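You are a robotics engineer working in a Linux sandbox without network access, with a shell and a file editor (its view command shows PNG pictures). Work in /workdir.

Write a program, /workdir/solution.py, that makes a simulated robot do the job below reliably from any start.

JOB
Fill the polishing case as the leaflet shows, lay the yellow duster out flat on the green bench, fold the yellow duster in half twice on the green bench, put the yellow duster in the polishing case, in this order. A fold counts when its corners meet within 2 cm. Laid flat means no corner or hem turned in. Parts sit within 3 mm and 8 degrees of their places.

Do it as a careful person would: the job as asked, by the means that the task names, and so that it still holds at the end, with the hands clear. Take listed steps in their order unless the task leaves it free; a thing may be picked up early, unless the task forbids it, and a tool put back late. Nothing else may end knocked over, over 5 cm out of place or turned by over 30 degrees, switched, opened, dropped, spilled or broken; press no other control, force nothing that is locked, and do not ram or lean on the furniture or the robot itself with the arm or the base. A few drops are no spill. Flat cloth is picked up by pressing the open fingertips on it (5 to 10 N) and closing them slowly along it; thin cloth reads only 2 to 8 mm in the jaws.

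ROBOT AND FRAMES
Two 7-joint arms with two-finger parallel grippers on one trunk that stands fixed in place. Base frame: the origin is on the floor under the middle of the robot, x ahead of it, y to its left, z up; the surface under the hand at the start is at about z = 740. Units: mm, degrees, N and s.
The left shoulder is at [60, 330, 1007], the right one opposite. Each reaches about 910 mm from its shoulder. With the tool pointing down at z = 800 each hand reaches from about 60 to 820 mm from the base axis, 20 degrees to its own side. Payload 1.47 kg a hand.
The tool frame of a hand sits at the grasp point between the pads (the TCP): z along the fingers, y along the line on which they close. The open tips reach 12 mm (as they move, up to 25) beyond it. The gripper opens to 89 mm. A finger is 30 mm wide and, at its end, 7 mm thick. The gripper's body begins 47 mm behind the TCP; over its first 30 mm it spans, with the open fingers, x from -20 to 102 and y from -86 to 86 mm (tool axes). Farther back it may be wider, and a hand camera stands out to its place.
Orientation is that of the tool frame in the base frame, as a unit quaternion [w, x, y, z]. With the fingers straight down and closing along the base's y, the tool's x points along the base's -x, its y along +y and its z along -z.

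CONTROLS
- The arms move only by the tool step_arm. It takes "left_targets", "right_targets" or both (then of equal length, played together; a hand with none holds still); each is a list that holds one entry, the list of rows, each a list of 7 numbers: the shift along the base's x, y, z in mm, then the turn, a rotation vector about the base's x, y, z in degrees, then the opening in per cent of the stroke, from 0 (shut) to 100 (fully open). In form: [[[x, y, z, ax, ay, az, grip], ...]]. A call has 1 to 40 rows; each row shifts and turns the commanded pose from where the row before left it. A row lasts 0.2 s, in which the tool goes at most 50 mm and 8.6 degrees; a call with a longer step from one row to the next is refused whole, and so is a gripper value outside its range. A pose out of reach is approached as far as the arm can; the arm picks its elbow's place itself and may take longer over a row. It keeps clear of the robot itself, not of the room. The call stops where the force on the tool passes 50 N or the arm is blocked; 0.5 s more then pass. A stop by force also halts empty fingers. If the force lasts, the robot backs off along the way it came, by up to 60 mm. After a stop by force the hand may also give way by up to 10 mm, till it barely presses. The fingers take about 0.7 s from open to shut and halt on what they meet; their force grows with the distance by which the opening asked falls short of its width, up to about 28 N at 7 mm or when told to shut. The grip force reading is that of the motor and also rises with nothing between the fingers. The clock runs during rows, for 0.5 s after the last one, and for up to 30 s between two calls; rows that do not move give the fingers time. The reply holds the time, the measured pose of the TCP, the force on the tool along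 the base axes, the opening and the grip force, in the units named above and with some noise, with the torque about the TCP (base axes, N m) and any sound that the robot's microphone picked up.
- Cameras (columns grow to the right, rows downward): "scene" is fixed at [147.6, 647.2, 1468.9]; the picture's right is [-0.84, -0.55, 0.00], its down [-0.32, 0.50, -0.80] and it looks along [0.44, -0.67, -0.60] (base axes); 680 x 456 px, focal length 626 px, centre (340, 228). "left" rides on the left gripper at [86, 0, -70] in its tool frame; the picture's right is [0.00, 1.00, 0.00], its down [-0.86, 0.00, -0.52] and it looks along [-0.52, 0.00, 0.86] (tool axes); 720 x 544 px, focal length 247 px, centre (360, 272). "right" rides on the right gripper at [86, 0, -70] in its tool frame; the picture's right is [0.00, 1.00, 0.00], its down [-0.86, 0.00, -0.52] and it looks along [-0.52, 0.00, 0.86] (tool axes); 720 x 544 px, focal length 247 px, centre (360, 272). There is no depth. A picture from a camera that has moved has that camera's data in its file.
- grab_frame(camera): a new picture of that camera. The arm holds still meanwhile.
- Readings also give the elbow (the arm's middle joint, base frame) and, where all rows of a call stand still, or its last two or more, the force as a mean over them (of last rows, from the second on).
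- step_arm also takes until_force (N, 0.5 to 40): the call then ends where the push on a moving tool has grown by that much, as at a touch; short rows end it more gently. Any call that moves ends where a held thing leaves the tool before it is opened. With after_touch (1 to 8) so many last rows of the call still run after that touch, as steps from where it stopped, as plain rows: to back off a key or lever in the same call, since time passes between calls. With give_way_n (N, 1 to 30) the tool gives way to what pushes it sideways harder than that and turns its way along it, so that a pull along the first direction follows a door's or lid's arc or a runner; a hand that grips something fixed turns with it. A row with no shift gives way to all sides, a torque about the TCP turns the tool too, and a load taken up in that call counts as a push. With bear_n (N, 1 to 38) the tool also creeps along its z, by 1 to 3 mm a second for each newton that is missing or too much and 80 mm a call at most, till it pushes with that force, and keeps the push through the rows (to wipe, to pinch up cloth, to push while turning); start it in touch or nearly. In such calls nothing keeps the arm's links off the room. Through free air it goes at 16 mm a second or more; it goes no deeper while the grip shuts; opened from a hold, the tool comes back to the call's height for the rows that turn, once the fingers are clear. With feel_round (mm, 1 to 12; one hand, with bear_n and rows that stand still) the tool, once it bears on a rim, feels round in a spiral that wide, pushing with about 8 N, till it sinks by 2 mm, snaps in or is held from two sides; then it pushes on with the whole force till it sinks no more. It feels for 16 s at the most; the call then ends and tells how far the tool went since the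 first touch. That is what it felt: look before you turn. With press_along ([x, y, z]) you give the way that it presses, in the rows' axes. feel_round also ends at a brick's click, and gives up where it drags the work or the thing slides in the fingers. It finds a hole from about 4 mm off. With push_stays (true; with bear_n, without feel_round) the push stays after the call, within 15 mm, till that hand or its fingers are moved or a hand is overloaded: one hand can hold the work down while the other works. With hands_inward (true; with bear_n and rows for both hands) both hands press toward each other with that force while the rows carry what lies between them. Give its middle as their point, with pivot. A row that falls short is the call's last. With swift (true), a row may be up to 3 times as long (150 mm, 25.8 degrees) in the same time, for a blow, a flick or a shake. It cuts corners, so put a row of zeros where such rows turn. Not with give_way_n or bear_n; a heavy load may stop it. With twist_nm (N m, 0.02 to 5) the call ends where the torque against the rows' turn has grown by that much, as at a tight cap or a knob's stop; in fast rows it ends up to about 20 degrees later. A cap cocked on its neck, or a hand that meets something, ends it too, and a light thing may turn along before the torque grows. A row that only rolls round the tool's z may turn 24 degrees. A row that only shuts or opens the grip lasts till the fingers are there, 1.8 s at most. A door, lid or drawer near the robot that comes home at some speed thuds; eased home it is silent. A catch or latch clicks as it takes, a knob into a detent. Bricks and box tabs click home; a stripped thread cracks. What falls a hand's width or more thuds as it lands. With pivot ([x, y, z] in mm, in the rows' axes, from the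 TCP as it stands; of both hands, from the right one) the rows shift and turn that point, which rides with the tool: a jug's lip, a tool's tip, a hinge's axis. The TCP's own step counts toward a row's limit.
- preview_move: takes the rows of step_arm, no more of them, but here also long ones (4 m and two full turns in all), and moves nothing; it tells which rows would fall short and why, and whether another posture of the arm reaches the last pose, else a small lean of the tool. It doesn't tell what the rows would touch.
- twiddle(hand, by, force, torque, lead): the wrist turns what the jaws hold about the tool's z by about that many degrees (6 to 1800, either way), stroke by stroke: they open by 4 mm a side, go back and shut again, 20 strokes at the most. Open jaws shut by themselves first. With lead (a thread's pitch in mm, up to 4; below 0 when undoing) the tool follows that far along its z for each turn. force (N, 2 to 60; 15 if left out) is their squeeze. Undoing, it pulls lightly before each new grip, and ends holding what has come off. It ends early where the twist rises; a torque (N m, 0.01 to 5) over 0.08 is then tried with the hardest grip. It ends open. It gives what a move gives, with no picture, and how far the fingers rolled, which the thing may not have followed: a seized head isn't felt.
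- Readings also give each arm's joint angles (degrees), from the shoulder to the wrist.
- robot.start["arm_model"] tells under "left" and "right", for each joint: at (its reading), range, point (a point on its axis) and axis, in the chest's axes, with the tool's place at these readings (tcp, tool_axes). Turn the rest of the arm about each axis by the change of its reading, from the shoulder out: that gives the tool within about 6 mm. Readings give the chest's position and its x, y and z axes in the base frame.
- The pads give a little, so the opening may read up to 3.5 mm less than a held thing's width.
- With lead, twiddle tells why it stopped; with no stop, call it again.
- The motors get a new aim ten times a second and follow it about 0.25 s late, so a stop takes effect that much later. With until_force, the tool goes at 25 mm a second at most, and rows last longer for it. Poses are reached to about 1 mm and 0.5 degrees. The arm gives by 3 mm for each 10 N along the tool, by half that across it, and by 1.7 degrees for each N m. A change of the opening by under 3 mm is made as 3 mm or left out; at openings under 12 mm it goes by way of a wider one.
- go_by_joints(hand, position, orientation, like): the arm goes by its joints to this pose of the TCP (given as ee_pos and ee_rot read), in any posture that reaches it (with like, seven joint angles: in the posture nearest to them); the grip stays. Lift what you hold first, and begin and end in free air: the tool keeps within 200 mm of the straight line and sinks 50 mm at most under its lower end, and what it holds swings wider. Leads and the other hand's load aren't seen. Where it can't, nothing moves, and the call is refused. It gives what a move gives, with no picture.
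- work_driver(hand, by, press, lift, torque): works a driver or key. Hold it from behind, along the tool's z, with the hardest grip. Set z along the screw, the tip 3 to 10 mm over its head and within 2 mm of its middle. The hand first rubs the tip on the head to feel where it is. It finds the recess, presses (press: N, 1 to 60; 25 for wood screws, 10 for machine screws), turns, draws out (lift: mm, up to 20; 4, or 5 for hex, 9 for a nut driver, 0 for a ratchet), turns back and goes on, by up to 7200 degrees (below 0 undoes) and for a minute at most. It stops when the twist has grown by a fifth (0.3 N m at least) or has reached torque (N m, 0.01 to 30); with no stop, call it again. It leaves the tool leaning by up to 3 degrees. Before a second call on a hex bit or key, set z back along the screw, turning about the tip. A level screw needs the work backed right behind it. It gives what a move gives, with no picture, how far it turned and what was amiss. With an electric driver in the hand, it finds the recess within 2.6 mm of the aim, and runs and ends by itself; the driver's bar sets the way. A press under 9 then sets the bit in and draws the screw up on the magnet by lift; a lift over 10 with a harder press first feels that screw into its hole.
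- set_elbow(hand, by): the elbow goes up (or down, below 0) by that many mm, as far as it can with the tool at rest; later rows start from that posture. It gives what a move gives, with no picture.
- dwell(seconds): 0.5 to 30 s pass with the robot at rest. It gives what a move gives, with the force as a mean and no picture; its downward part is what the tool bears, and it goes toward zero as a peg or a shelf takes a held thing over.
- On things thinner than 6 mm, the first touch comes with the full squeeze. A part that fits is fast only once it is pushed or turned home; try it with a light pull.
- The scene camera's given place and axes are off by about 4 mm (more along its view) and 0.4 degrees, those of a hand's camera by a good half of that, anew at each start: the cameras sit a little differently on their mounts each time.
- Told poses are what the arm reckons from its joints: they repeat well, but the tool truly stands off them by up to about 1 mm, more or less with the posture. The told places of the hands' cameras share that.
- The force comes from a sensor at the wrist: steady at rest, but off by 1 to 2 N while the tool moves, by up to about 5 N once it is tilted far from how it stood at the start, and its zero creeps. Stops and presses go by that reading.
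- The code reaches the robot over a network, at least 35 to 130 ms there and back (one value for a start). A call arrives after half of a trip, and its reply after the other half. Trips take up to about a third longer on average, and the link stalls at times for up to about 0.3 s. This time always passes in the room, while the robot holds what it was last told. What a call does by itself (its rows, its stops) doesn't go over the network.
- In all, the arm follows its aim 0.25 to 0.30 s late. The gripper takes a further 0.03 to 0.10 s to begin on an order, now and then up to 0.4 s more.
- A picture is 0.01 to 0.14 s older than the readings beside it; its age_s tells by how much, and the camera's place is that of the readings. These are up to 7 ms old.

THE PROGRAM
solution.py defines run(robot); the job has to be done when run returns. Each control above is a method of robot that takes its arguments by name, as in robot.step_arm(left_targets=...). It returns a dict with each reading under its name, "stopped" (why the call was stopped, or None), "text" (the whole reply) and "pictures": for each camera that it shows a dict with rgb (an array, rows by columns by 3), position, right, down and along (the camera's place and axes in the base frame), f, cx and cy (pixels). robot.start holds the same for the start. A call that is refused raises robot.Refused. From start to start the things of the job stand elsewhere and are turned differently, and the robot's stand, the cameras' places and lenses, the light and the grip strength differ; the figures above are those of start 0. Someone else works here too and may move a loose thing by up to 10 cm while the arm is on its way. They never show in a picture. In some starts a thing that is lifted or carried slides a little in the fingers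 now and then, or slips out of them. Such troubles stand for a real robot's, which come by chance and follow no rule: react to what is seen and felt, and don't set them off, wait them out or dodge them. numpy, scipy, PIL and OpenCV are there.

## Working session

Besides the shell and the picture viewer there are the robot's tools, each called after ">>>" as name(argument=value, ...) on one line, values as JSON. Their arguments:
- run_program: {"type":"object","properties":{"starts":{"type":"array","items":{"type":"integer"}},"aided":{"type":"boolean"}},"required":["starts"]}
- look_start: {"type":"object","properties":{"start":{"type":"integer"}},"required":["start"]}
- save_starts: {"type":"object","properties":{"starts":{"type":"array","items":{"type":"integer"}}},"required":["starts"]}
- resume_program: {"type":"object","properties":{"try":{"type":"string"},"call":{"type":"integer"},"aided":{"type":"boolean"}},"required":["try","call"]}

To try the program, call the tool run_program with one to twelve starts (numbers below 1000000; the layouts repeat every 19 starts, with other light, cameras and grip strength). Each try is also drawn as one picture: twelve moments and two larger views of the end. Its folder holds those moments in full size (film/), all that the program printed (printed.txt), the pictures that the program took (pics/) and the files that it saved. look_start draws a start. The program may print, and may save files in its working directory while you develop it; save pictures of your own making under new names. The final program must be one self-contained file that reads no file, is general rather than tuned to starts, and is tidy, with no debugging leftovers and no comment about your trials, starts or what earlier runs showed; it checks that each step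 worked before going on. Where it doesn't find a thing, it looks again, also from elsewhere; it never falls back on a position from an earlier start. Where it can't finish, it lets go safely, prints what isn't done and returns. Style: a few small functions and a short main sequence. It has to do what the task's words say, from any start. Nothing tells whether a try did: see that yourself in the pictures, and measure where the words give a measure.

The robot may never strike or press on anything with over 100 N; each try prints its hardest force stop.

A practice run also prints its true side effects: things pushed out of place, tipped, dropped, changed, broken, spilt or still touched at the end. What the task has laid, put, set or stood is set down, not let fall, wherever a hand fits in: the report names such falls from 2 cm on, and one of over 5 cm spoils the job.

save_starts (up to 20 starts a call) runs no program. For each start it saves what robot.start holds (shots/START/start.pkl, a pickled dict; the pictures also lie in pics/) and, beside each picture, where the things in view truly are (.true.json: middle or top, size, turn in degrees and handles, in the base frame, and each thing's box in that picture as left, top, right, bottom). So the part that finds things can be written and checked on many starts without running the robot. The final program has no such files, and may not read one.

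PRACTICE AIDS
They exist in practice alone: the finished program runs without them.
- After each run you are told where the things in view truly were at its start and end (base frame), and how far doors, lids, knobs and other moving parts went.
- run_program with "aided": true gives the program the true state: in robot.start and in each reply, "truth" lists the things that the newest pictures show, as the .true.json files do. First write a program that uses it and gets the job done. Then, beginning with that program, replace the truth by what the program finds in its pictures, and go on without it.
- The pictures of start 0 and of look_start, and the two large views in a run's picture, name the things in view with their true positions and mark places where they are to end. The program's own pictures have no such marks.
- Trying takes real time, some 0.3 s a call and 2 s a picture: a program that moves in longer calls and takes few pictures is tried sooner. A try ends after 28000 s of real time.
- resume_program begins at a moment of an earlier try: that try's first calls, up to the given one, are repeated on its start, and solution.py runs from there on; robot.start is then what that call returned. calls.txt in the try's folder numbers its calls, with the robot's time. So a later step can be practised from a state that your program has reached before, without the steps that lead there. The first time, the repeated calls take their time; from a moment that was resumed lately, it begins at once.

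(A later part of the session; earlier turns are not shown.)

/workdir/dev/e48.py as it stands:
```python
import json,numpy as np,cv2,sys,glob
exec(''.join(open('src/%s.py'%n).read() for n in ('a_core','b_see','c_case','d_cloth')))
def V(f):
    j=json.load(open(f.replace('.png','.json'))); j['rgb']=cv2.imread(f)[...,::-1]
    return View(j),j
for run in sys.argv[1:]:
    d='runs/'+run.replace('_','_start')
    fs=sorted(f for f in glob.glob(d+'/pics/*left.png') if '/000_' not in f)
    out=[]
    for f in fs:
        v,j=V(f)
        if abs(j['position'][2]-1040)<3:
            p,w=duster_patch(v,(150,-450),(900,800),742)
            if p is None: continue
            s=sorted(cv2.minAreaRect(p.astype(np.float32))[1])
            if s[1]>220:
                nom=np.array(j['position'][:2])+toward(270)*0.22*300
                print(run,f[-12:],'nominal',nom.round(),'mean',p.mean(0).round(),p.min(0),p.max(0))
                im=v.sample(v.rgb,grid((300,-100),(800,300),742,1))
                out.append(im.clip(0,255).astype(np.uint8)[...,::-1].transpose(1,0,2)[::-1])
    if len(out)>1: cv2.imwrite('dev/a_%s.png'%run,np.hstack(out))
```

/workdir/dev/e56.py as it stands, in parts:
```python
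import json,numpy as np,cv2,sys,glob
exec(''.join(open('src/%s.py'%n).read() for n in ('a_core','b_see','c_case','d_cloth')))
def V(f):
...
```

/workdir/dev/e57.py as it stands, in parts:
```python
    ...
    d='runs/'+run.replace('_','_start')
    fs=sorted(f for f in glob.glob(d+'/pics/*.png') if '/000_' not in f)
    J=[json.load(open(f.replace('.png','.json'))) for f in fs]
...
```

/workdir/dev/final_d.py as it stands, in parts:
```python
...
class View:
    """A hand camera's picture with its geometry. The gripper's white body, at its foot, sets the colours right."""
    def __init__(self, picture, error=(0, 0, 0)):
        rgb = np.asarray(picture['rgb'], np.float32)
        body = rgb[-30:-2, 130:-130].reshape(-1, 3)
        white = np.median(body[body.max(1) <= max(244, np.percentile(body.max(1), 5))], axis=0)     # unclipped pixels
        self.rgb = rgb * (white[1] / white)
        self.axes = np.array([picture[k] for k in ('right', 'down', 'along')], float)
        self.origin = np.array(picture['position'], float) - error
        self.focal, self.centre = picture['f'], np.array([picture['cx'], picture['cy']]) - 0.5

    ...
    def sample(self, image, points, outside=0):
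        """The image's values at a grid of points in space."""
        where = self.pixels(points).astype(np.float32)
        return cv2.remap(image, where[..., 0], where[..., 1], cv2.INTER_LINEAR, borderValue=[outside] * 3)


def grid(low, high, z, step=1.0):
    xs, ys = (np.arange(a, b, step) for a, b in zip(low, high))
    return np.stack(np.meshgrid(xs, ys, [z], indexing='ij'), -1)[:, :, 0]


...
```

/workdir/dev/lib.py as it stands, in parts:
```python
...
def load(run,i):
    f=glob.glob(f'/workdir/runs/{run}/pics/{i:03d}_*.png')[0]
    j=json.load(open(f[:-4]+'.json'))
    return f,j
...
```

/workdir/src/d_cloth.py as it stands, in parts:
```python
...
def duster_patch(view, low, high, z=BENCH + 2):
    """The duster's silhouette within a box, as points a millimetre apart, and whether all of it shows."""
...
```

>>> run_program(starts=[386,381,392,393,394,395,396,397,398,399,400,401])

```text
start 386: the program ran to its end; ended at 573 s after 333 calls; force stops 0; side effects: none; picture: runs/215_start386/film.png
truly, at the start (base frame, mm): white compound bar middle [315.0, -63.0, 783.0], turned -171.0 degrees; red compound bar middle [292.0, -115.0, 783.0], turned -5.0 degrees; blue compound bar middle [342.0, -275.0, 783.0], turned -145.0 degrees; hard buffing wheel middle [313.0, -385.0, 759.0], turned -111.0 degrees; yellow duster middle [638.0, 332.0, 753.0], its own corners [[510.0, 289.0, 741.0], [721.0, 237.0, 741.0], [758.0, 389.0, 741.0], [563.0, 440.0, 741.0]], 40% lying open; green bench top [645.0, -142.0, 740.0], turned -90.0 degrees; polishing case top [484.0, -167.0, 758.0], turned -90.0 degrees; polishing case middle [484.0, -215.0, 779.0], turned -90.0 degrees; polishing board middle [442.0, -215.0, 746.0], turned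 -90.0 degrees; polishing leaflet middle [763.0, -80.0, 873.0], turned -96.0 degrees
truly, at the end (base frame, mm): white compound bar middle [409.0, -305.0, 805.0], turned 87.0 degrees; red compound bar middle [449.0, -308.0, 805.0], turned -92.0 degrees; blue compound bar middle [488.0, -309.0, 805.0], turned -92.0 degrees; hard buffing wheel middle [547.0, -312.0, 784.0], turned 9.0 degrees; yellow duster middle [489.0, -162.0, 761.0], its own corners [[421.0, -83.0, 760.0], [430.0, -86.0, 759.0], [426.0, -91.0, 763.0], [422.0, -88.0, 762.0]], 27% lying open; green bench top [645.0, -142.0, 740.0], turned -90.0 degrees; polishing case top [491.0, -164.0, 758.0], turned -93.0 degrees; polishing case middle [488.0, -211.0, 779.0], turned -93.0 degrees; polishing board middle [442.0, -215.0, 746.0], turned -90.0 degrees; red tape gun middle [644.0, 629.0, 769.0], turned 10.0 degrees

start 381: the program ran to its end; ended at 576 s after 332 calls; force stops 0; side effects: none; picture: runs/215_start381/film.png
truly, at the start (base frame, mm): white compound bar middle [390.0, -189.0, 771.0], turned -172.0 degrees; red compound bar middle [431.0, -245.0, 783.0], turned -28.0 degrees; blue compound bar middle [379.0, -531.0, 771.0], turned -52.0 degrees; hard buffing wheel middle [423.0, -460.0, 762.0], turned -90.0 degrees; yellow duster middle [714.0, 233.0, 753.0], its own corners [[601.0, 157.0, 741.0], [819.0, 162.0, 741.0], [814.0, 319.0, 741.0], [613.0, 317.0, 741.0]], 40% lying open; green bench top [745.0, -292.0, 740.0], turned -90.0 degrees; polishing case top [584.0, -318.0, 758.0], turned -90.0 degrees; polishing board middle [542.0, -365.0, 746.0], turned -90.0 degrees; polishing case middle [584.0, -365.0, 779.0], turned -90.0 degrees
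truly, at the end (base frame, mm): white compound bar middle [528.0, -457.0, 805.0], turned 92.0 degrees; red compound bar middle [568.0, -456.0, 805.0], turned -88.0 degrees; blue compound bar middle [608.0, -454.0, 805.0], turned -88.0 degrees; hard buffing wheel middle [665.0, -453.0, 784.0], turned -67.0 degrees; yellow duster middle [604.0, -308.0, 761.0], its own corners [[523.0, -236.0, 759.0], [537.0, -240.0, 758.0], [535.0, -247.0, 768.0], [532.0, -250.0, 769.0]], 27% lying open; green bench top [745.0, -292.0, 740.0], turned -90.0 degrees; polishing case top [599.0, -309.0, 758.0], turned -88.0 degrees; polishing case middle [601.0, -356.0, 779.0], turned -88.0 degrees; polishing board middle [560.0, -356.0, 746.0], turned -88.0 degrees; red tape gun middle [744.0, 479.0, 769.0], turned 10.0 degrees
truly, parts that move: brown carton right bottom flap turns from 90 (shut) to 0 (open) degrees: -0 at the start, -0 to -0 on the way, -0 at the end; brown carton back wall turns from 90 (shut) to 0 (open) degrees: 178 at the start, 178 to 178 on the way, 178 at the end

start 392: the program ran to its end; ended at 657 s after 388 calls; force stops 0; side effects: none; picture: runs/215_start392/film.png
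truly, at the start (base frame, mm): white compound bar middle [398.0, -114.0, 783.0], turned 48.0 degrees; red compound bar middle [349.0, -118.0, 783.0], turned -7.0 degrees; blue compound bar middle [398.0, -323.0, 783.0], turned -142.0 degrees; hard buffing wheel middle [373.0, -260.0, 762.0], turned -90.0 degrees; yellow duster middle [651.0, 336.0, 753.0], its own corners [[532.0, 270.0, 741.0], [750.0, 256.0, 741.0], [759.0, 413.0, 741.0], [558.0, 428.0, 741.0]], 39% lying open; green bench top [695.0, -92.0, 740.0], turned -90.0 degrees; polishing case top [534.0, -117.0, 758.0], turned -90.0 degrees; polishing case middle [534.0, -165.0, 779.0], turned -90.0 degrees; polishing board middle [492.0, -165.0, 746.0], turned -90.0 degrees
truly, at the end (base frame, mm): white compound bar middle [459.0, -262.0, 805.0], turned 90.0 degrees; red compound bar middle [499.0, -262.0, 805.0], turned 90.0 degrees; blue compound bar middle [539.0, -263.0, 805.0], turned -90.0 degrees; hard buffing wheel middle [597.0, -262.0, 784.0], turned -103.0 degrees; yellow duster middle [539.0, -113.0, 761.0], its own corners [[461.0, -37.0, 759.0], [478.0, -42.0, 759.0], [473.0, -49.0, 765.0], [468.0, -44.0, 762.0]], 27% lying open; green bench top [695.0, -92.0, 740.0], turned -90.0 degrees; polishing case top [535.0, -117.0, 758.0], turned -90.0 degrees; polishing case middle [535.0, -164.0, 779.0], turned -90.0 degrees

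start 393: the program ran to its end; ended at 568 s after 333 calls; force stops 1, the hardest at 50 N; side effects: none; picture: runs/215_start393/film.png
truly, at the start (base frame, mm): white compound bar middle [424.0, -115.0, 783.0], turned -55.0 degrees; red compound bar middle [393.0, -183.0, 783.0], turned 14.0 degrees; blue compound bar middle [452.0, -482.0, 755.0], turned -6.0 degrees; hard buffing wheel middle [411.0, -300.0, 762.0], turned -162.0 degrees; yellow duster middle [673.0, 247.0, 753.0], its own corners [[542.0, 212.0, 741.0], [749.0, 146.0, 741.0], [796.0, 296.0, 741.0], [605.0, 359.0, 741.0]], 40% lying open; green bench top [745.0, -192.0, 740.0], turned -90.0 degrees; polishing case top [584.0, -217.0, 758.0], turned -90.0 degrees; polishing case middle [584.0, -265.0, 779.0], turned -90.0 degrees; polishing board middle [542.0, -265.0, 746.0], turned -90.0 degrees; polishing leaflet middle [873.0, -191.0, 873.0], turned -104.0 degrees
truly, at the end (base frame, mm): white compound bar middle [508.0, -362.0, 805.0], turned -90.0 degrees; red compound bar middle [548.0, -362.0, 805.0], turned -90.0 degrees; blue compound bar middle [588.0, -362.0, 805.0], turned -90.0 degrees; hard buffing wheel middle [645.0, -363.0, 784.0], turned -172.0 degrees; yellow duster middle [587.0, -212.0, 766.0], its own corners [[512.0, -146.0, 759.0], [551.0, -152.0, 758.0], [518.0, -145.0, 764.0], [513.0, -141.0, 763.0]], 27% lying open; green bench top [745.0, -192.0, 740.0], turned -90.0 degrees; polishing case top [584.0, -217.0, 758.0], turned -90.0 degrees; polishing case middle [584.0, -264.0, 779.0], turned -90.0 degrees; polishing board middle [542.0, -265.0, 746.0], turned -90.0 degrees

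start 394: the program ran to its end; ended at 524 s after 319 calls; force stops 0; side effects: none; picture: runs/215_start394/film.png
truly, at the start (base frame, mm): white compound bar middle [328.0, -61.0, 783.0], turned 22.0 degrees; red compound bar middle [324.0, -121.0, 783.0], turned 32.0 degrees; blue compound bar middle [297.0, -252.0, 783.0], turned 106.0 degrees; hard buffing wheel middle [292.0, -330.0, 762.0], turned -29.0 degrees; yellow duster middle [605.0, 330.0, 753.0], its own corners [[510.0, 233.0, 741.0], [723.0, 283.0, 741.0], [687.0, 434.0, 741.0], [489.0, 392.0, 741.0]], 40% lying open; green bench top [645.0, -142.0, 740.0], turned -90.0 degrees; polishing case top [484.0, -167.0, 758.0], turned -90.0 degrees; polishing case middle [484.0, -215.0, 779.0], turned -90.0 degrees; polishing board middle [442.0, -215.0, 746.0], turned -90.0 degrees; polishing leaflet middle [737.0, -229.0, 873.0], turned -93.0 degrees
truly, at the end (base frame, mm): white compound bar middle [407.0, -312.0, 805.0], turned -90.0 degrees; red compound bar middle [447.0, -312.0, 805.0], turned -90.0 degrees; blue compound bar middle [487.0, -312.0, 805.0], turned 90.0 degrees; hard buffing wheel middle [545.0, -312.0, 784.0], turned -37.0 degrees; yellow duster middle [488.0, -159.0, 765.0], its own corners [[413.0, -89.0, 761.0], [420.0, -105.0, 758.0], [414.0, -108.0, 766.0], [410.0, -98.0, 765.0]], 27% lying open; green bench top [645.0, -142.0, 740.0], turned -90.0 degrees; polishing case top [484.0, -167.0, 758.0], turned -90.0 degrees; polishing case middle [484.0, -214.0, 779.0], turned -90.0 degrees; polishing board middle [442.0, -215.0, 746.0], turned -90.0 degrees; red tape gun middle [644.0, 629.0, 769.0], turned 10.0 degrees

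start 395: the program ran to its end; ended at 611 s after 340 calls; force stops 0; side effects: none; picture: runs/215_start395/film.png
truly, at the start (base frame, mm): white compound bar middle [344.0, -166.0, 783.0], turned 176.0 degrees; red compound bar middle [400.0, -218.0, 783.0], turned -103.0 degrees; blue compound bar middle [351.0, -283.0, 783.0], turned -65.0 degrees; hard buffing wheel middle [369.0, -443.0, 762.0], turned 7.0 degrees; yellow duster middle [627.0, 235.0, 753.0], its own corners [[512.0, 161.0, 741.0], [730.0, 162.0, 741.0], [729.0, 318.0, 741.0], [528.0, 321.0, 741.0]], 40% lying open; green bench top [695.0, -242.0, 740.0], turned -90.0 degrees; polishing case top [534.0, -268.0, 758.0], turned -90.0 degrees; polishing case middle [534.0, -315.0, 779.0], turned -90.0 degrees; polishing board middle [492.0, -315.0, 746.0], turned -90.0 degrees; polishing leaflet middle [826.0, -307.0, 873.0], turned -76.0 degrees
truly, at the end (base frame, mm): white compound bar middle [458.0, -412.0, 805.0], turned 90.0 degrees; red compound bar middle [498.0, -412.0, 805.0], turned -90.0 degrees; blue compound bar middle [538.0, -412.0, 805.0], turned -90.0 degrees; hard buffing wheel middle [596.0, -412.0, 784.0], turned 25.0 degrees; yellow duster middle [536.0, -266.0, 763.0], its own corners [[455.0, -195.0, 759.0], [467.0, -196.0, 758.0], [470.0, -203.0, 764.0], [464.0, -200.0, 765.0]], 27% lying open; green bench top [695.0, -242.0, 740.0], turned -90.0 degrees; polishing case top [534.0, -267.0, 758.0], turned -90.0 degrees; polishing case middle [534.0, -314.0, 779.0], turned -90.0 degrees; polishing board middle [492.0, -315.0, 746.0], turned -90.0 degrees; red tape gun middle [694.0, 529.0, 769.0], turned 10.0 degrees
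truly, parts that move: brown carton back bottom flap turns from 90 (shut) to 0 (open) degrees: 0 at the start, 0 to 0 on the way, 0 at the end; brown carton back wall turns from 90 (shut) to 0 (open) degrees: 178 at the start, 178 to 178 on the way, 178 at the end

start 396: the program ran to its end; ended at 514 s after 297 calls; force stops 0; side effects: none; picture: runs/215_start396/film.png
truly, at the start (base frame, mm): white compound bar middle [254.0, -163.0, 783.0], turned -33.0 degrees; red compound bar middle [274.0, -208.0, 783.0], turned -90.0 degrees; blue compound bar middle [259.0, -423.0, 783.0], turned -118.0 degrees; hard buffing wheel middle [269.0, -290.0, 762.0], turned 18.0 degrees; yellow duster middle [614.0, 292.0, 753.0], its own corners [[521.0, 194.0, 741.0], [732.0, 246.0, 741.0], [694.0, 398.0, 741.0], [498.0, 352.0, 741.0]], 40% lying open; green bench top [595.0, -192.0, 740.0], turned -90.0 degrees; polishing case top [434.0, -217.0, 758.0], turned -90.0 degrees; polishing case middle [434.0, -265.0, 779.0], turned -90.0 degrees; polishing board middle [392.0, -265.0, 746.0], turned -90.0 degrees; polishing leaflet middle [685.0, -280.0, 873.0], turned -97.0 degrees
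truly, at the end (base frame, mm): white compound bar middle [358.0, -363.0, 805.0], turned -90.0 degrees; red compound bar middle [398.0, -364.0, 805.0], turned -90.0 degrees; blue compound bar middle [438.0, -363.0, 805.0], turned -90.0 degrees; hard buffing wheel middle [496.0, -363.0, 784.0], turned 2.0 degrees; yellow duster middle [440.0, -218.0, 766.0], its own corners [[371.0, -142.0, 759.0], [380.0, -151.0, 759.0], [378.0, -154.0, 763.0], [362.0, -151.0, 759.0]], 25% lying open; green bench top [595.0, -192.0, 740.0], turned -90.0 degrees; polishing case top [434.0, -218.0, 758.0], turned -90.0 degrees; polishing case middle [434.0, -265.0, 779.0], turned -90.0 degrees; red tape gun middle [594.0, 579.0, 769.0], turned 10.0 degrees; polishing board middle [392.0, -265.0, 746.0], turned -90.0 degrees; polishing leaflet middle [685.0, -280.0, 873.0], turned -97.0 degrees

start 397: the program ran to its end; ended at 709 s after 420 calls; force stops 0; side effects: none; picture: runs/215_start397/film.png
truly, at the start (base frame, mm): white compound bar middle [335.0, -95.0, 783.0], turned 59.0 degrees; red compound bar middle [330.0, -11.0, 751.0], turned 177.0 degrees; blue compound bar middle [351.0, -226.0, 783.0], turned -88.0 degrees; hard buffing wheel middle [325.0, -162.0, 762.0], turned -70.0 degrees; yellow duster middle [648.0, 306.0, 753.0], its own corners [[543.0, 219.0, 741.0], [759.0, 245.0, 741.0], [740.0, 401.0, 741.0], [540.0, 379.0, 741.0]], 40% lying open; green bench top [645.0, -142.0, 740.0], turned -90.0 degrees; polishing case top [484.0, -167.0, 758.0], turned -90.0 degrees; polishing case middle [484.0, -215.0, 779.0], turned -90.0 degrees; polishing board middle [442.0, -215.0, 746.0], turned -90.0 degrees; polishing leaflet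 middle [744.0, -188.0, 873.0], turned -88.0 degrees
truly, at the end (base frame, mm): white compound bar middle [408.0, -313.0, 805.0], turned 90.0 degrees; red compound bar middle [448.0, -312.0, 805.0], turned 90.0 degrees; blue compound bar middle [488.0, -312.0, 805.0], turned -90.0 degrees; hard buffing wheel middle [546.0, -312.0, 784.0], turned -97.0 degrees; yellow duster middle [489.0, -158.0, 764.0], its own corners [[401.0, -92.0, 759.0], [420.0, -96.0, 759.0], [421.0, -97.0, 764.0], [415.0, -98.0, 760.0]], 27% lying open; polishing case top [484.0, -167.0, 758.0], turned -90.0 degrees; polishing case middle [484.0, -215.0, 779.0], turned -90.0 degrees; polishing board middle [442.0, -215.0, 746.0], turned -90.0 degrees; red tape gun middle [644.0, 629.0, 769.0], turned 10.0 degrees

start 398: the program ran to its end; ended at 622 s after 351 calls; force stops 0; side effects: none; picture: runs/215_start398/film.png
truly, at the start (base frame, mm): white compound bar middle [301.0, -63.0, 783.0], turned -104.0 degrees; red compound bar middle [336.0, -127.0, 783.0], turned 125.0 degrees; blue compound bar middle [324.0, -176.0, 783.0], turned -90.0 degrees; hard buffing wheel middle [276.0, -269.0, 758.0], turned -116.0 degrees; yellow duster middle [627.0, 425.0, 753.0], its own corners [[498.0, 382.0, 741.0], [710.0, 329.0, 741.0], [747.0, 481.0, 741.0], [553.0, 533.0, 741.0]], 40% lying open; green bench top [645.0, -92.0, 740.0], turned -90.0 degrees; polishing case top [484.0, -117.0, 758.0], turned -90.0 degrees; polishing case middle [484.0, -165.0, 779.0], turned -90.0 degrees; polishing board middle [442.0, -165.0, 746.0], turned -90.0 degrees
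truly, at the end (base frame, mm): white compound bar middle [409.0, -262.0, 805.0], turned -90.0 degrees; red compound bar middle [449.0, -262.0, 805.0], turned 90.0 degrees; blue compound bar middle [489.0, -262.0, 805.0], turned -90.0 degrees; hard buffing wheel middle [546.0, -263.0, 784.0], turned -87.0 degrees; yellow duster middle [483.0, -112.0, 763.0], its own corners [[415.0, -28.0, 759.0], [420.0, -34.0, 759.0], [411.0, -51.0, 762.0], [409.0, -50.0, 761.0]], 27% lying open; green bench top [645.0, -92.0, 740.0], turned -90.0 degrees; polishing case top [484.0, -117.0, 758.0], turned -90.0 degrees; polishing case middle [484.0, -165.0, 779.0], turned -90.0 degrees
truly, parts that move: brown carton back bottom flap turns from 90 (shut) to 0 (open) degrees: 0 at the start, 0 to 0 on the way, 0 at the end; brown carton right wall turns from 90 (shut) to 0 (open) degrees: 2 at the start, 2 to 2 on the way, 2 at the end; brown carton back wall turns from 90 (shut) to 0 (open) degrees: 178 at the start, 178 to 178 on the way, 178 at the end

start 399: the program ran to its end; ended at 519 s after 312 calls; force stops 0; side effects: none; picture: runs/215_start399/film.png
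truly, at the start (base frame, mm): white compound bar middle [391.0, -273.0, 783.0], turned 133.0 degrees; red compound bar middle [359.0, -195.0, 783.0], turned 77.0 degrees; blue compound bar middle [365.0, -415.0, 783.0], turned 171.0 degrees; hard buffing wheel middle [329.0, -339.0, 758.0], turned -69.0 degrees; yellow duster middle [709.0, 323.0, 753.0], its own corners [[586.0, 264.0, 741.0], [803.0, 238.0, 741.0], [821.0, 393.0, 741.0], [621.0, 420.0, 741.0]], 40% lying open; green bench top [695.0, -192.0, 740.0], turned -90.0 degrees; polishing case top [534.0, -217.0, 758.0], turned -90.0 degrees; polishing board middle [492.0, -265.0, 746.0], turned -90.0 degrees; polishing case middle [534.0, -265.0, 779.0], turned -90.0 degrees
truly, at the end (base frame, mm): white compound bar middle [458.0, -362.0, 805.0], turned 90.0 degrees; red compound bar middle [498.0, -363.0, 805.0], turned 90.0 degrees; blue compound bar middle [538.0, -362.0, 805.0], turned -90.0 degrees; hard buffing wheel middle [596.0, -362.0, 784.0], turned -37.0 degrees; yellow duster middle [532.0, -212.0, 762.0], its own corners [[466.0, -133.0, 759.0], [477.0, -136.0, 759.0], [462.0, -141.0, 762.0], [460.0, -141.0, 762.0]], 26% lying open; green bench top [695.0, -192.0, 740.0], turned -90.0 degrees; polishing case top [534.0, -217.0, 758.0], turned -90.0 degrees; polishing case middle [534.0, -265.0, 779.0], turned -90.0 degrees; polishing board middle [492.0, -265.0, 746.0], turned -90.0 degrees; red tape gun middle [694.0, 579.0, 769.0], turned 10.0 degrees

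start 400: the program ran to its end; ended at 773 s after 455 calls; force stops 0; side effects: none; picture: runs/215_start400/film.png
truly, at the start (base frame, mm): white compound bar middle [390.0, -189.0, 771.0], turned -172.0 degrees; red compound bar middle [431.0, -245.0, 783.0], turned -28.0 degrees; blue compound bar middle [379.0, -531.0, 771.0], turned -52.0 degrees; hard buffing wheel middle [423.0, -460.0, 762.0], turned -90.0 degrees; yellow duster middle [714.0, 233.0, 753.0], its own corners [[601.0, 157.0, 741.0], [819.0, 162.0, 741.0], [814.0, 319.0, 741.0], [613.0, 317.0, 741.0]], 40% lying open; green bench top [745.0, -292.0, 740.0], turned -90.0 degrees; polishing case top [584.0, -317.0, 758.0], turned -90.0 degrees; polishing board middle [542.0, -365.0, 746.0], turned -90.0 degrees; polishing case middle [584.0, -365.0, 779.0], turned -90.0 degrees
truly, at the end (base frame, mm): white compound bar middle [529.0, -454.0, 805.0], turned 91.0 degrees; red compound bar middle [569.0, -454.0, 805.0], turned -89.0 degrees; blue compound bar middle [609.0, -453.0, 805.0], turned 91.0 degrees; hard buffing wheel middle [666.0, -452.0, 784.0], turned -75.0 degrees; yellow duster middle [609.0, -306.0, 762.0], its own corners [[536.0, -232.0, 759.0], [548.0, -233.0, 759.0], [535.0, -244.0, 762.0], [531.0, -243.0, 761.0]], 29% lying open; green bench top [745.0, -292.0, 740.0], turned -90.0 degrees; polishing case top [602.0, -308.0, 758.0], turned -89.0 degrees; polishing board middle [559.0, -356.0, 746.0], turned -88.0 degrees; polishing case middle [603.0, -355.0, 779.0], turned -89.0 degrees; red tape gun middle [744.0, 479.0, 769.0], turned 10.0 degrees
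truly, parts that move: brown carton right bottom flap turns from 90 (shut) to 0 (open) degrees: -0 at the start, -0 to -0 on the way, -0 at the end; brown carton back wall turns from 90 (shut) to 0 (open) degrees: 178 at the start, 178 to 178 on the way, 178 at the end

start 401: the program ran to its end; ended at 558 s after 339 calls; force stops 0; side effects: none; picture: runs/215_start401/film.png
truly, at the start (base frame, mm): white compound bar middle [389.0, -290.0, 783.0], turned 0.0 degrees; red compound bar middle [366.0, -218.0, 783.0], turned 150.0 degrees; blue compound bar middle [371.0, -341.0, 783.0], turned 42.0 degrees; hard buffing wheel middle [327.0, -404.0, 758.0], turned 8.0 degrees; yellow duster middle [691.0, 271.0, 753.0], its own corners [[583.0, 189.0, 741.0], [800.0, 207.0, 741.0], [786.0, 363.0, 741.0], [585.0, 349.0, 741.0]], 39% lying open; green bench top [695.0, -192.0, 740.0], turned -90.0 degrees; polishing case top [534.0, -217.0, 758.0], turned -90.0 degrees; polishing board middle [492.0, -265.0, 746.0], turned -90.0 degrees; polishing case middle [534.0, -265.0, 779.0], turned -90.0 degrees
truly, at the end (base frame, mm): white compound bar middle [459.0, -363.0, 805.0], turned -90.0 degrees; red compound bar middle [499.0, -363.0, 805.0], turned 90.0 degrees; blue compound bar middle [539.0, -363.0, 805.0], turned 90.0 degrees; hard buffing wheel middle [596.0, -363.0, 784.0], turned 46.0 degrees; yellow duster middle [538.0, -218.0, 762.0], its own corners [[466.0, -146.0, 759.0], [478.0, -149.0, 758.0], [468.0, -147.0, 766.0], [464.0, -147.0, 762.0]], 28% lying open; green bench top [695.0, -192.0, 740.0], turned -90.0 degrees; polishing case top [534.0, -217.0, 758.0], turned -90.0 degrees; polishing case middle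 [534.0, -265.0, 779.0], turned -90.0 degrees; polishing board middle [492.0, -265.0, 746.0], turned -90.0 degrees; red tape gun middle [694.0, 579.0, 769.0], turned 10.0 degrees
truly, parts that move: brown carton back bottom flap turns from 90 (shut) to 0 (open) degrees: 0 at the start, 0 to 0 on the way, 0 at the end; brown carton back wall turns from 90 (shut) to 0 (open) degrees: 178 at the start, 178 to 178 on the way, 178 at the end
```

```bash
cd /workdir; cat runs/215_start*/printed.txt; python3 dev/e45.py 215_393 215_397 215_398 215_394 215_392; cp dev/a.png dev/a1.png;  python3 dev/e56.py 215_393 215_397 215_398 215_394 215_392 215_396
```

```text
(no output)
```

View /workdir/dev/a1.png

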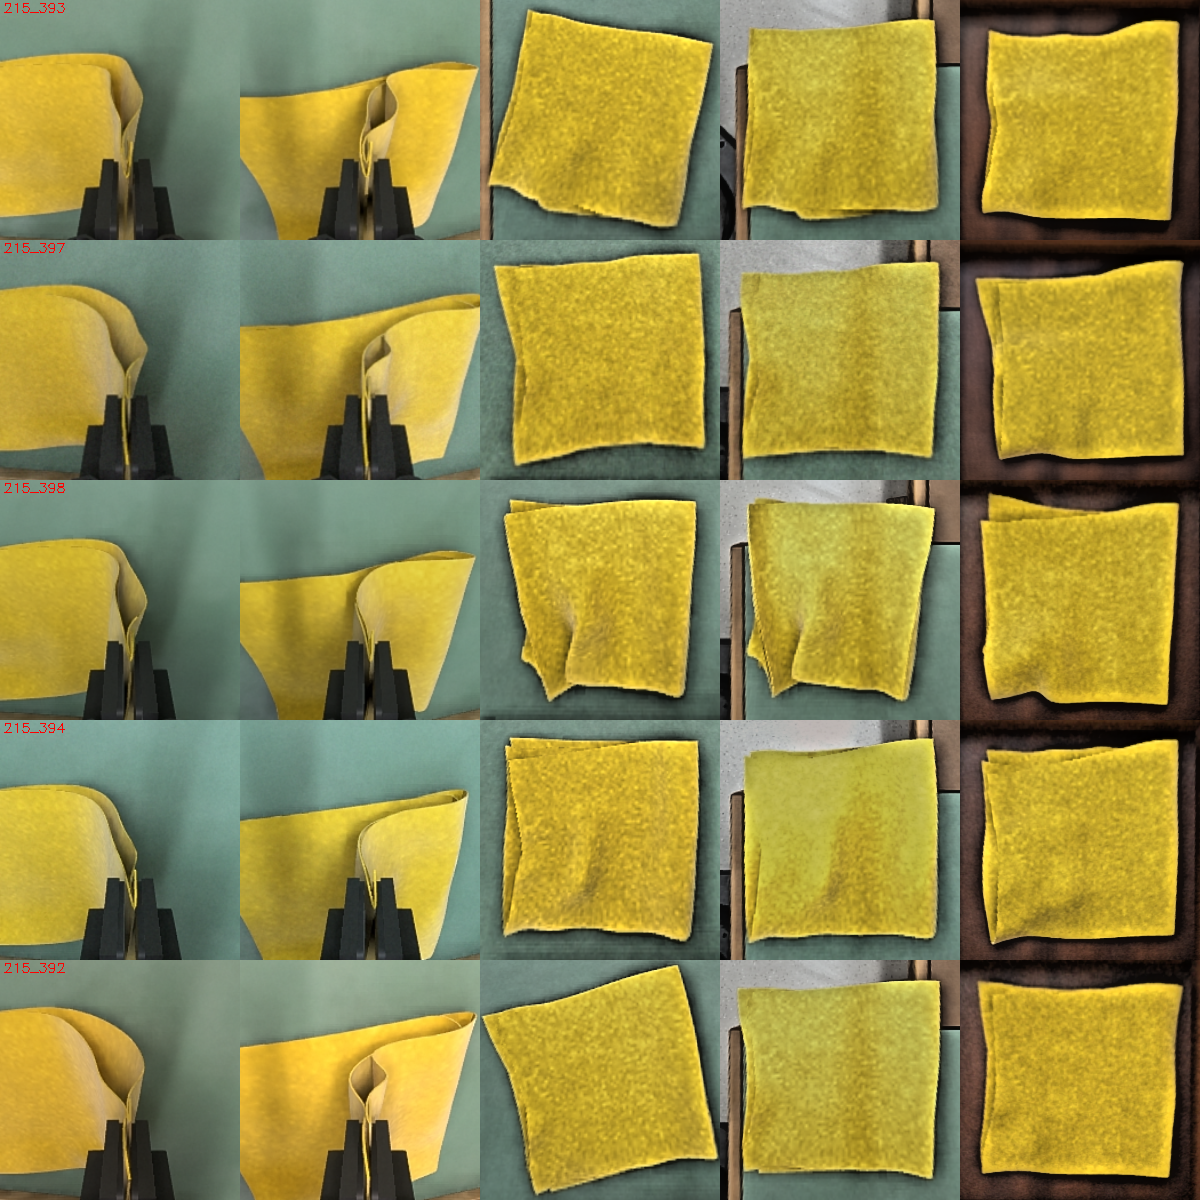

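View /workdir/dev/a.png

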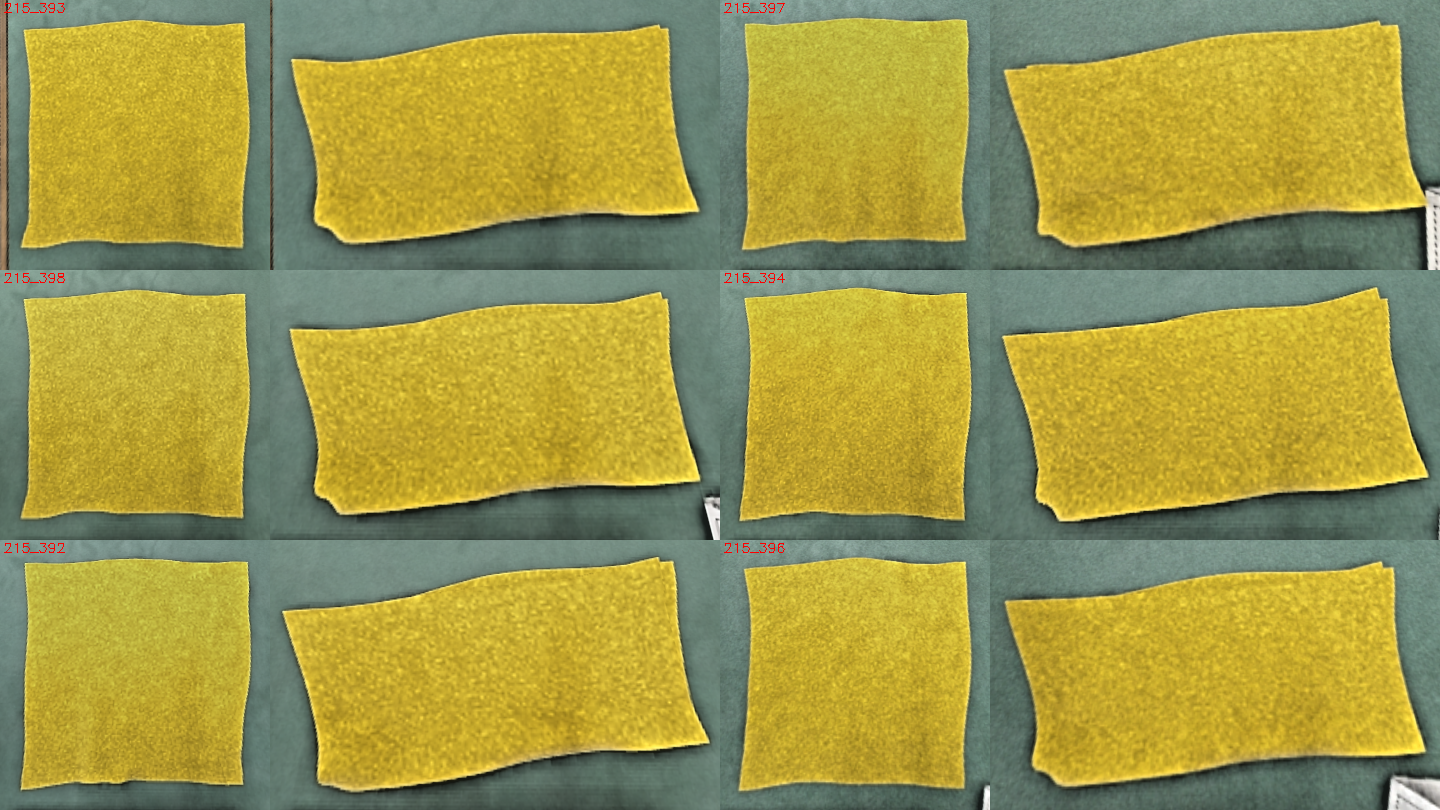

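```bash
cd /workdir; python3 dev/e48.py 215_381 215_386 215_392 215_393 215_394 215_395 215_396 215_397 215_398 215_399 215_400 215_401; python3 - <<'E'
import cv2,numpy as np,glob
a=[cv2.imread(f) for f in sorted(glob.glob('/workdir/dev/a_215_*.png'))]
if a:
    a=[x[80:380] for x in a]
    w=max(x.shape[1] for x in a)
    cv2.imwrite('/workdir/dev/a.png',np.vstack([np.pad(x,((0,0),(0,w-x.shape[1]),(0,0))) for x in a]))
print(sorted(glob.glob('/workdir/dev/a_215_*.png')))
E
```

```text
215_381 300_left.png nominal [534.  52.] mean [534.  19.] [365. -76.] [703. 111.]
215_386 303_left.png nominal [475.  92.] mean [473.  63.] [305. -27.] [641. 151.]
215_392 363_left.png nominal [510. 144.] mean [508. 112.] [337.  19.] [678. 206.]
215_393 309_left.png nominal [534.  50.] mean [539.  18.] [377. -69.] [703. 105.]
215_394 288_left.png nominal [475.  91.] mean [478.  64.] [308. -26.] [648. 161.]
215_395 274_left.png nominal [508.  50.] mean [501.  23.] [332. -70.] [668. 114.]
215_395 302_left.png nominal [508.  50.] mean [578.   6.] [ 410. -111.] [740. 126.]
215_395 310_left.png nominal [509.  50.] mean [509.   5.] [ 336. -113.] [679. 125.]
215_396 269_left.png nominal [476.  51.] mean [473.  24.] [305. -66.] [641. 114.]
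215_397 396_left.png nominal [474.  92.] mean [473.  61.] [303. -30.] [640. 151.]
215_398 329_left.png nominal [475. 142.] mean [478. 110.] [315.  22.] [643. 200.]
215_399 286_left.png nominal [514.  49.] mean [518.  18.] [352. -76.] [685. 105.]
215_400 433_left.png nominal [535.  51.] mean [530.  26.] [363. -69.] [698. 116.]
215_401 314_left.png nominal [511.  50.] mean [514.  19.] [349. -69.] [678. 104.]
['/workdir/dev/a_215_395.png']
```

View /workdir/dev/a.png

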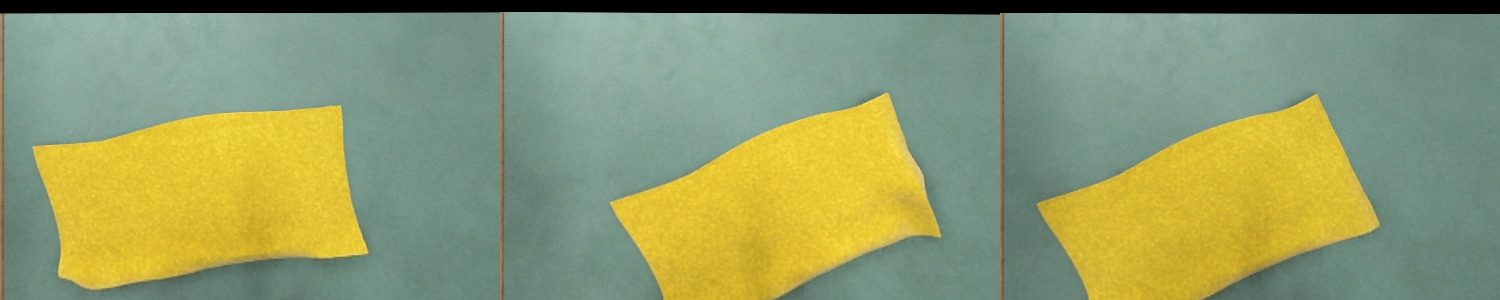

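```bash
cd /workdir; cat > dev/e58.py <<'E'
import json,numpy as np,cv2,sys,glob
exec(''.join(open('src/%s.py'%n).read() for n in ('a_core','b_see','c_case','d_cloth')))
def V(f):
    j=json.load(open(f.replace('.png','.json'))); j['rgb']=cv2.imread(f)[...,::-1]
    return View(j)
rows=[]
for run in sys.argv[1:]:
    d='runs/'+run.replace('_','_start')
    fs=sorted(f for f in glob.glob(d+'/pics/*.png') if '/000_' not in f)
    J=[json.load(open(f.replace('.png','.json'))) for f in fs]
    i=[i for i,(f,j) in enumerate(zip(fs,J)) if 'right' in f and j['position'][2]<880 and j['along'][1]>0.6 and abs(j['right'][2])>0.2][-1]
    k0=[m for m in range(i) if 'left' in fs[m] and abs(J[m]['position'][2]-1040)<4][-1]
    ks=[k for k in range(i+1,len(fs)) if 'left' in fs[k] and abs(J[k]['position'][2]-1040)<3]
    out=[]
    for k,z in ((k0,742),(i-2,742),(i-1,742),(ks[0],742),(ks[-1],742),(len(fs)-1,760)):
        v=V(fs[k])
        if k in (i-2,i-1): p,_=duster_patch(v,c-60,c+40,z)
        else: p,_=duster_patch(v,(150,-450),(900,800),z)
        c=p[np.argmax(p@(-1,1))]; lo=c-(25,75)
        im=v.sample(v.rgb,grid(lo,lo+99.9,z,0.4)); g=im.mean(2); im=im*(1+2*(g-cv2.GaussianBlur(g,(0,0),16))/g.clip(20))[...,None].clip(0.3,1.3)*170/np.median(g[120:200,60:150])*0.8
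        out.append(np.ascontiguousarray(im.clip(0,255).astype(np.uint8)[...,::-1].transpose(1,0,2)[::-1]))
    r=np.hstack(out); cv2.putText(r,run,(3,12),0,0.45,(0,0,255)); rows.append(r)
cv2.imwrite('dev/a.png',np.vstack(rows))
E
python3 dev/e58.py 215_393 207_346 207_345 215_401; ls runs/215_start393/film
```

```text
00_0s.png
01_23s.png
02_55s.png
03_78s.png
04_106s.png
05_135s.png
06_180s.png
07_227s.png
08_282s.png
09_350s.png
10_458s.png
11_568s.png
```

View /workdir/dev/a.png

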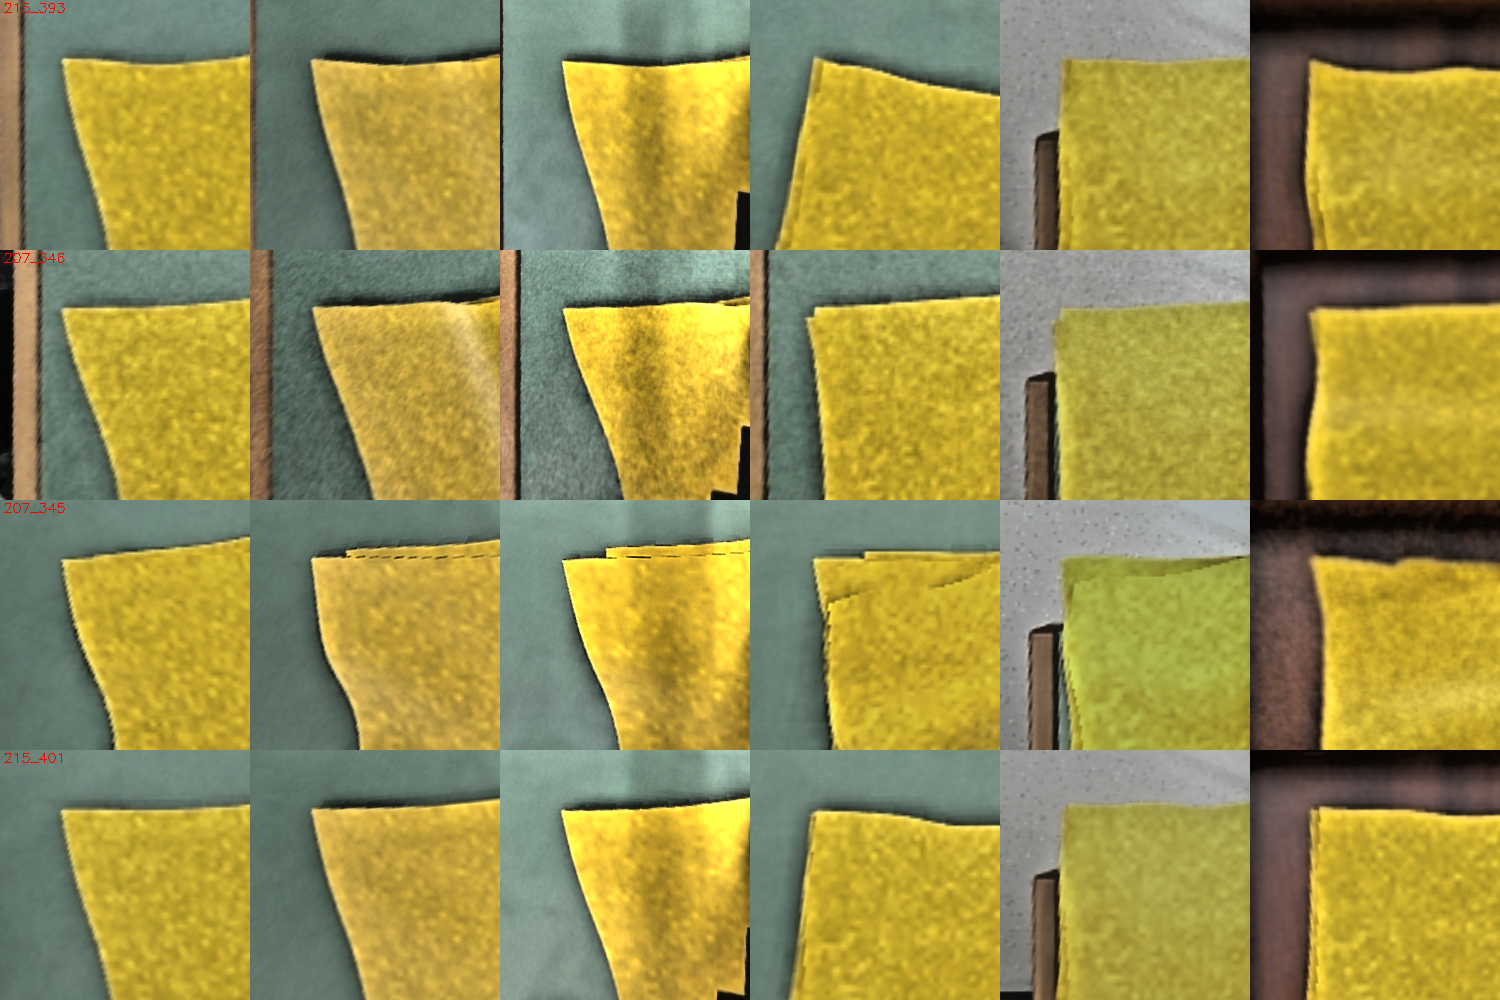

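```bash
cd /workdir; cat > dev/e59.py <<'E'
import json,numpy as np,glob
for d in sorted(glob.glob('runs/20[56]_*')):
    Pr={p[0]:p for p in map(json.loads,open(d+'/probes.txt'))}
    if 'laid' not in Pr: continue
    s=d[-3:]
    for k in ('in','shut','lifted','laid'):
        c=np.array(Pr[k][1])-np.array(Pr[k][2][:3])
        s+=' | %s '%k+' '.join('%3d,%3d,%3d'%tuple(c[i].round()) for i in ((1,) if k!='lifted' else (1,0,3,2)))
    print(s, 'x',Pr['in'][2][0])
E
python3 dev/e59.py
```

```text
Traceback (most recent call last):
  File "/workdir/dev/e59.py", line 7, in <module>
    c=np.array(Pr[k][1])-np.array(Pr[k][2][:3])
               ~~^^^
KeyError: 'in'
```

```bash
cd /workdir; for r in 203 204 205 206 208 209 210 211 213; do f=$(ls -d runs/${r}_* | head -1); echo $r $(ls -d runs/${r}_* | wc -l) $(python3 -c "
import json;print([json.loads(l)[0] for l in open('$f/probes.txt')])" 2>/dev/null); done; cat > dev/e59.py <<'E'
import json,numpy as np,glob
for d in sorted(glob.glob('runs/20[0-9]_*')+glob.glob('runs/21[013]_*')):
    try: Pr={p[0]:p for p in map(json.loads,open(d+'/probes.txt'))}
    except Exception: continue
    if 'laid' not in Pr: continue
    s=d[5:8]+' '+d[-3:]
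    for k in ('shut','lifted','laid'):
        if k not in Pr: continue
        c=np.array(Pr[k][1])-np.array(Pr[k][2][:3])
        s+=' | %s '%k+' '.join('%3d,%3d,%3d'%tuple(c[i].round()) for i in ((1,0) if k!='lifted' else (1,0,3,2)))
    print(s)
E
python3 dev/e59.py | tail -45
```

```text
203 1
204 1
205 12 ['flat', 'F1', 'b0', 'lift2', 'mid', 'b', 'let2', 'pat', 'F2', 'F2', 'shut', 'laid', 'case']
206 12 ['flat', 'F1', 'b0', 'lift2', 'mid', 'F1', 'F1', 'F1']
208 1
209 1 ['F1', 'b0', 'lift2', 'mid', 'b', 'let2', 'pat', 'F2', 'F2', 'hung', 'in', 'shut', 'lifted', 'carried', 'laid', 'case', 'end']
210 1 ['F1']
211 1
213 12 ['flat', 'F1', 'F2', 'F2', 'shut', 'laid', 'case']
205 319 | shut -46,  4, -1 -58, 11,  1 | laid -43, 10, -4 -56, 14,  4
205 320 | shut -44, 14, -2 -54, 18,  1 | laid -41, 18,  2 -53, 18,  8
205 321 | shut -41,  6, -3 -51, 17, -5 | laid -38, 13, -2 -51, 16, 11
205 322 | shut -50, 20, -1 -59, 24,  0 | laid -50, 18, 10 -58, 23, 12
205 323 | shut -45,  9,  0 -52, 14,  2 | laid -42, 14,  0 -52, 11,  9
205 324 | shut -50, 24, -4 -62, 32, -2 | laid -47, 24,  8 -62, 24, 18
205 326 | shut -45, 20, -1 -56, 23,  0 | laid -43, 21,  9 -51, 27,  8
205 327 | shut -47, 19, -1 -57, 23,  0 | laid -42, 23,  4 -54, 23, 11
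205 328 | shut -43, 15, -4 -55, 19, -2 | laid -40, 18,  2 -53, 18,  9
205 329 | shut -51, 18, -1 -61, 26,  0 | laid -52, 17,  9 -60, 24, 15
205 330 | shut -46, 15, -2 -56, 19,  0 | laid -45, 18,  6 -54, 21,  9
206 332 | shut -38, 22,  1 -46, 28,  2 | laid -38, 16, 16 -46, 19, 20
206 333 | shut -50, 19, -5 -59, 28,  0 | laid -48, 19,  8 -58, 22, 16
206 334 | shut -47, 15, -2 -58, 22,  2 | laid -46, 17,  6 -56, 22, 11
206 335 | shut -36, 16,  1 -46, 24,  2 | laid -36, 11, 10 -46, 16, 18
206 336 | shut -48, 18, -2 -57, 28, -1 | laid -48, 19,  8 -54, 25, 16
206 337 | shut -45, 15, -1 -57, 25,  0 | laid -43, 16,  4 -56, 22, 14
206 338 | shut -47, 20, -1 -57, 24,  0 | laid -45, 20,  8 -55, 22, 12
206 339 | shut -49, 20, -1 -61, 28,  0 | laid -48, 21,  9 -60, 25, 16
206 340 | shut -46, 19, -2 -59, 27,  0 | laid -45, 19,  9 -59, 23, 15
206 341 | shut -52, 11, -3 -58, 24, -2 | laid -47, 19,  0 -56, 22, 13
206 342 | shut -50, 21, -7 -56, 27, -4 | laid -48, 23,  9 -52, 28, 14
209 346 | shut -37, 18,  0 -46, 23,  2 | lifted -37, 13, 12 -45, 15, 16  -1,  9, 11   1, 16, 18 | laid -37, 13, 12 -45, 14, 15
213 367 | shut -47, 18, 10 -56, 27, 18 | laid -47, 19,  9 -56, 28, 18
213 368 | shut -26, 12,-16 -62, 27, 12 | laid -24, 16,-11 -61, 25, 18
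213 369 | shut -46, 20,  8 -56, 27, 18 | laid -44, 24,  7 -52, 32, 17
213 370 | shut -45, 10, -3 -53, 24,  7 | laid -43, 14, -3 -52, 22, 14
213 371 | shut -37, 13, 11 -44, 17, 16 | laid -36, 14, 12 -43, 18, 17
213 373 | shut -50, 21,  8 -58, 28, 18 | laid -50, 20, 10 -56, 28, 19
213 374 | shut -38, 21, 11 -56, 20, 14 | laid -38, 16, 18 -57, 14, 20
213 377 | shut -43, 13,  5 -52, 16, 11 | laid -40, 18,  1 -51, 18, 10
213 378 | shut -46, 17,  3 -55, 25, 10 | laid -44, 19,  6 -53, 23, 15
213 379 | shut -47, 20,  7 -54, 31, 15 | laid -47, 21,  7 -57, 27, 18
```

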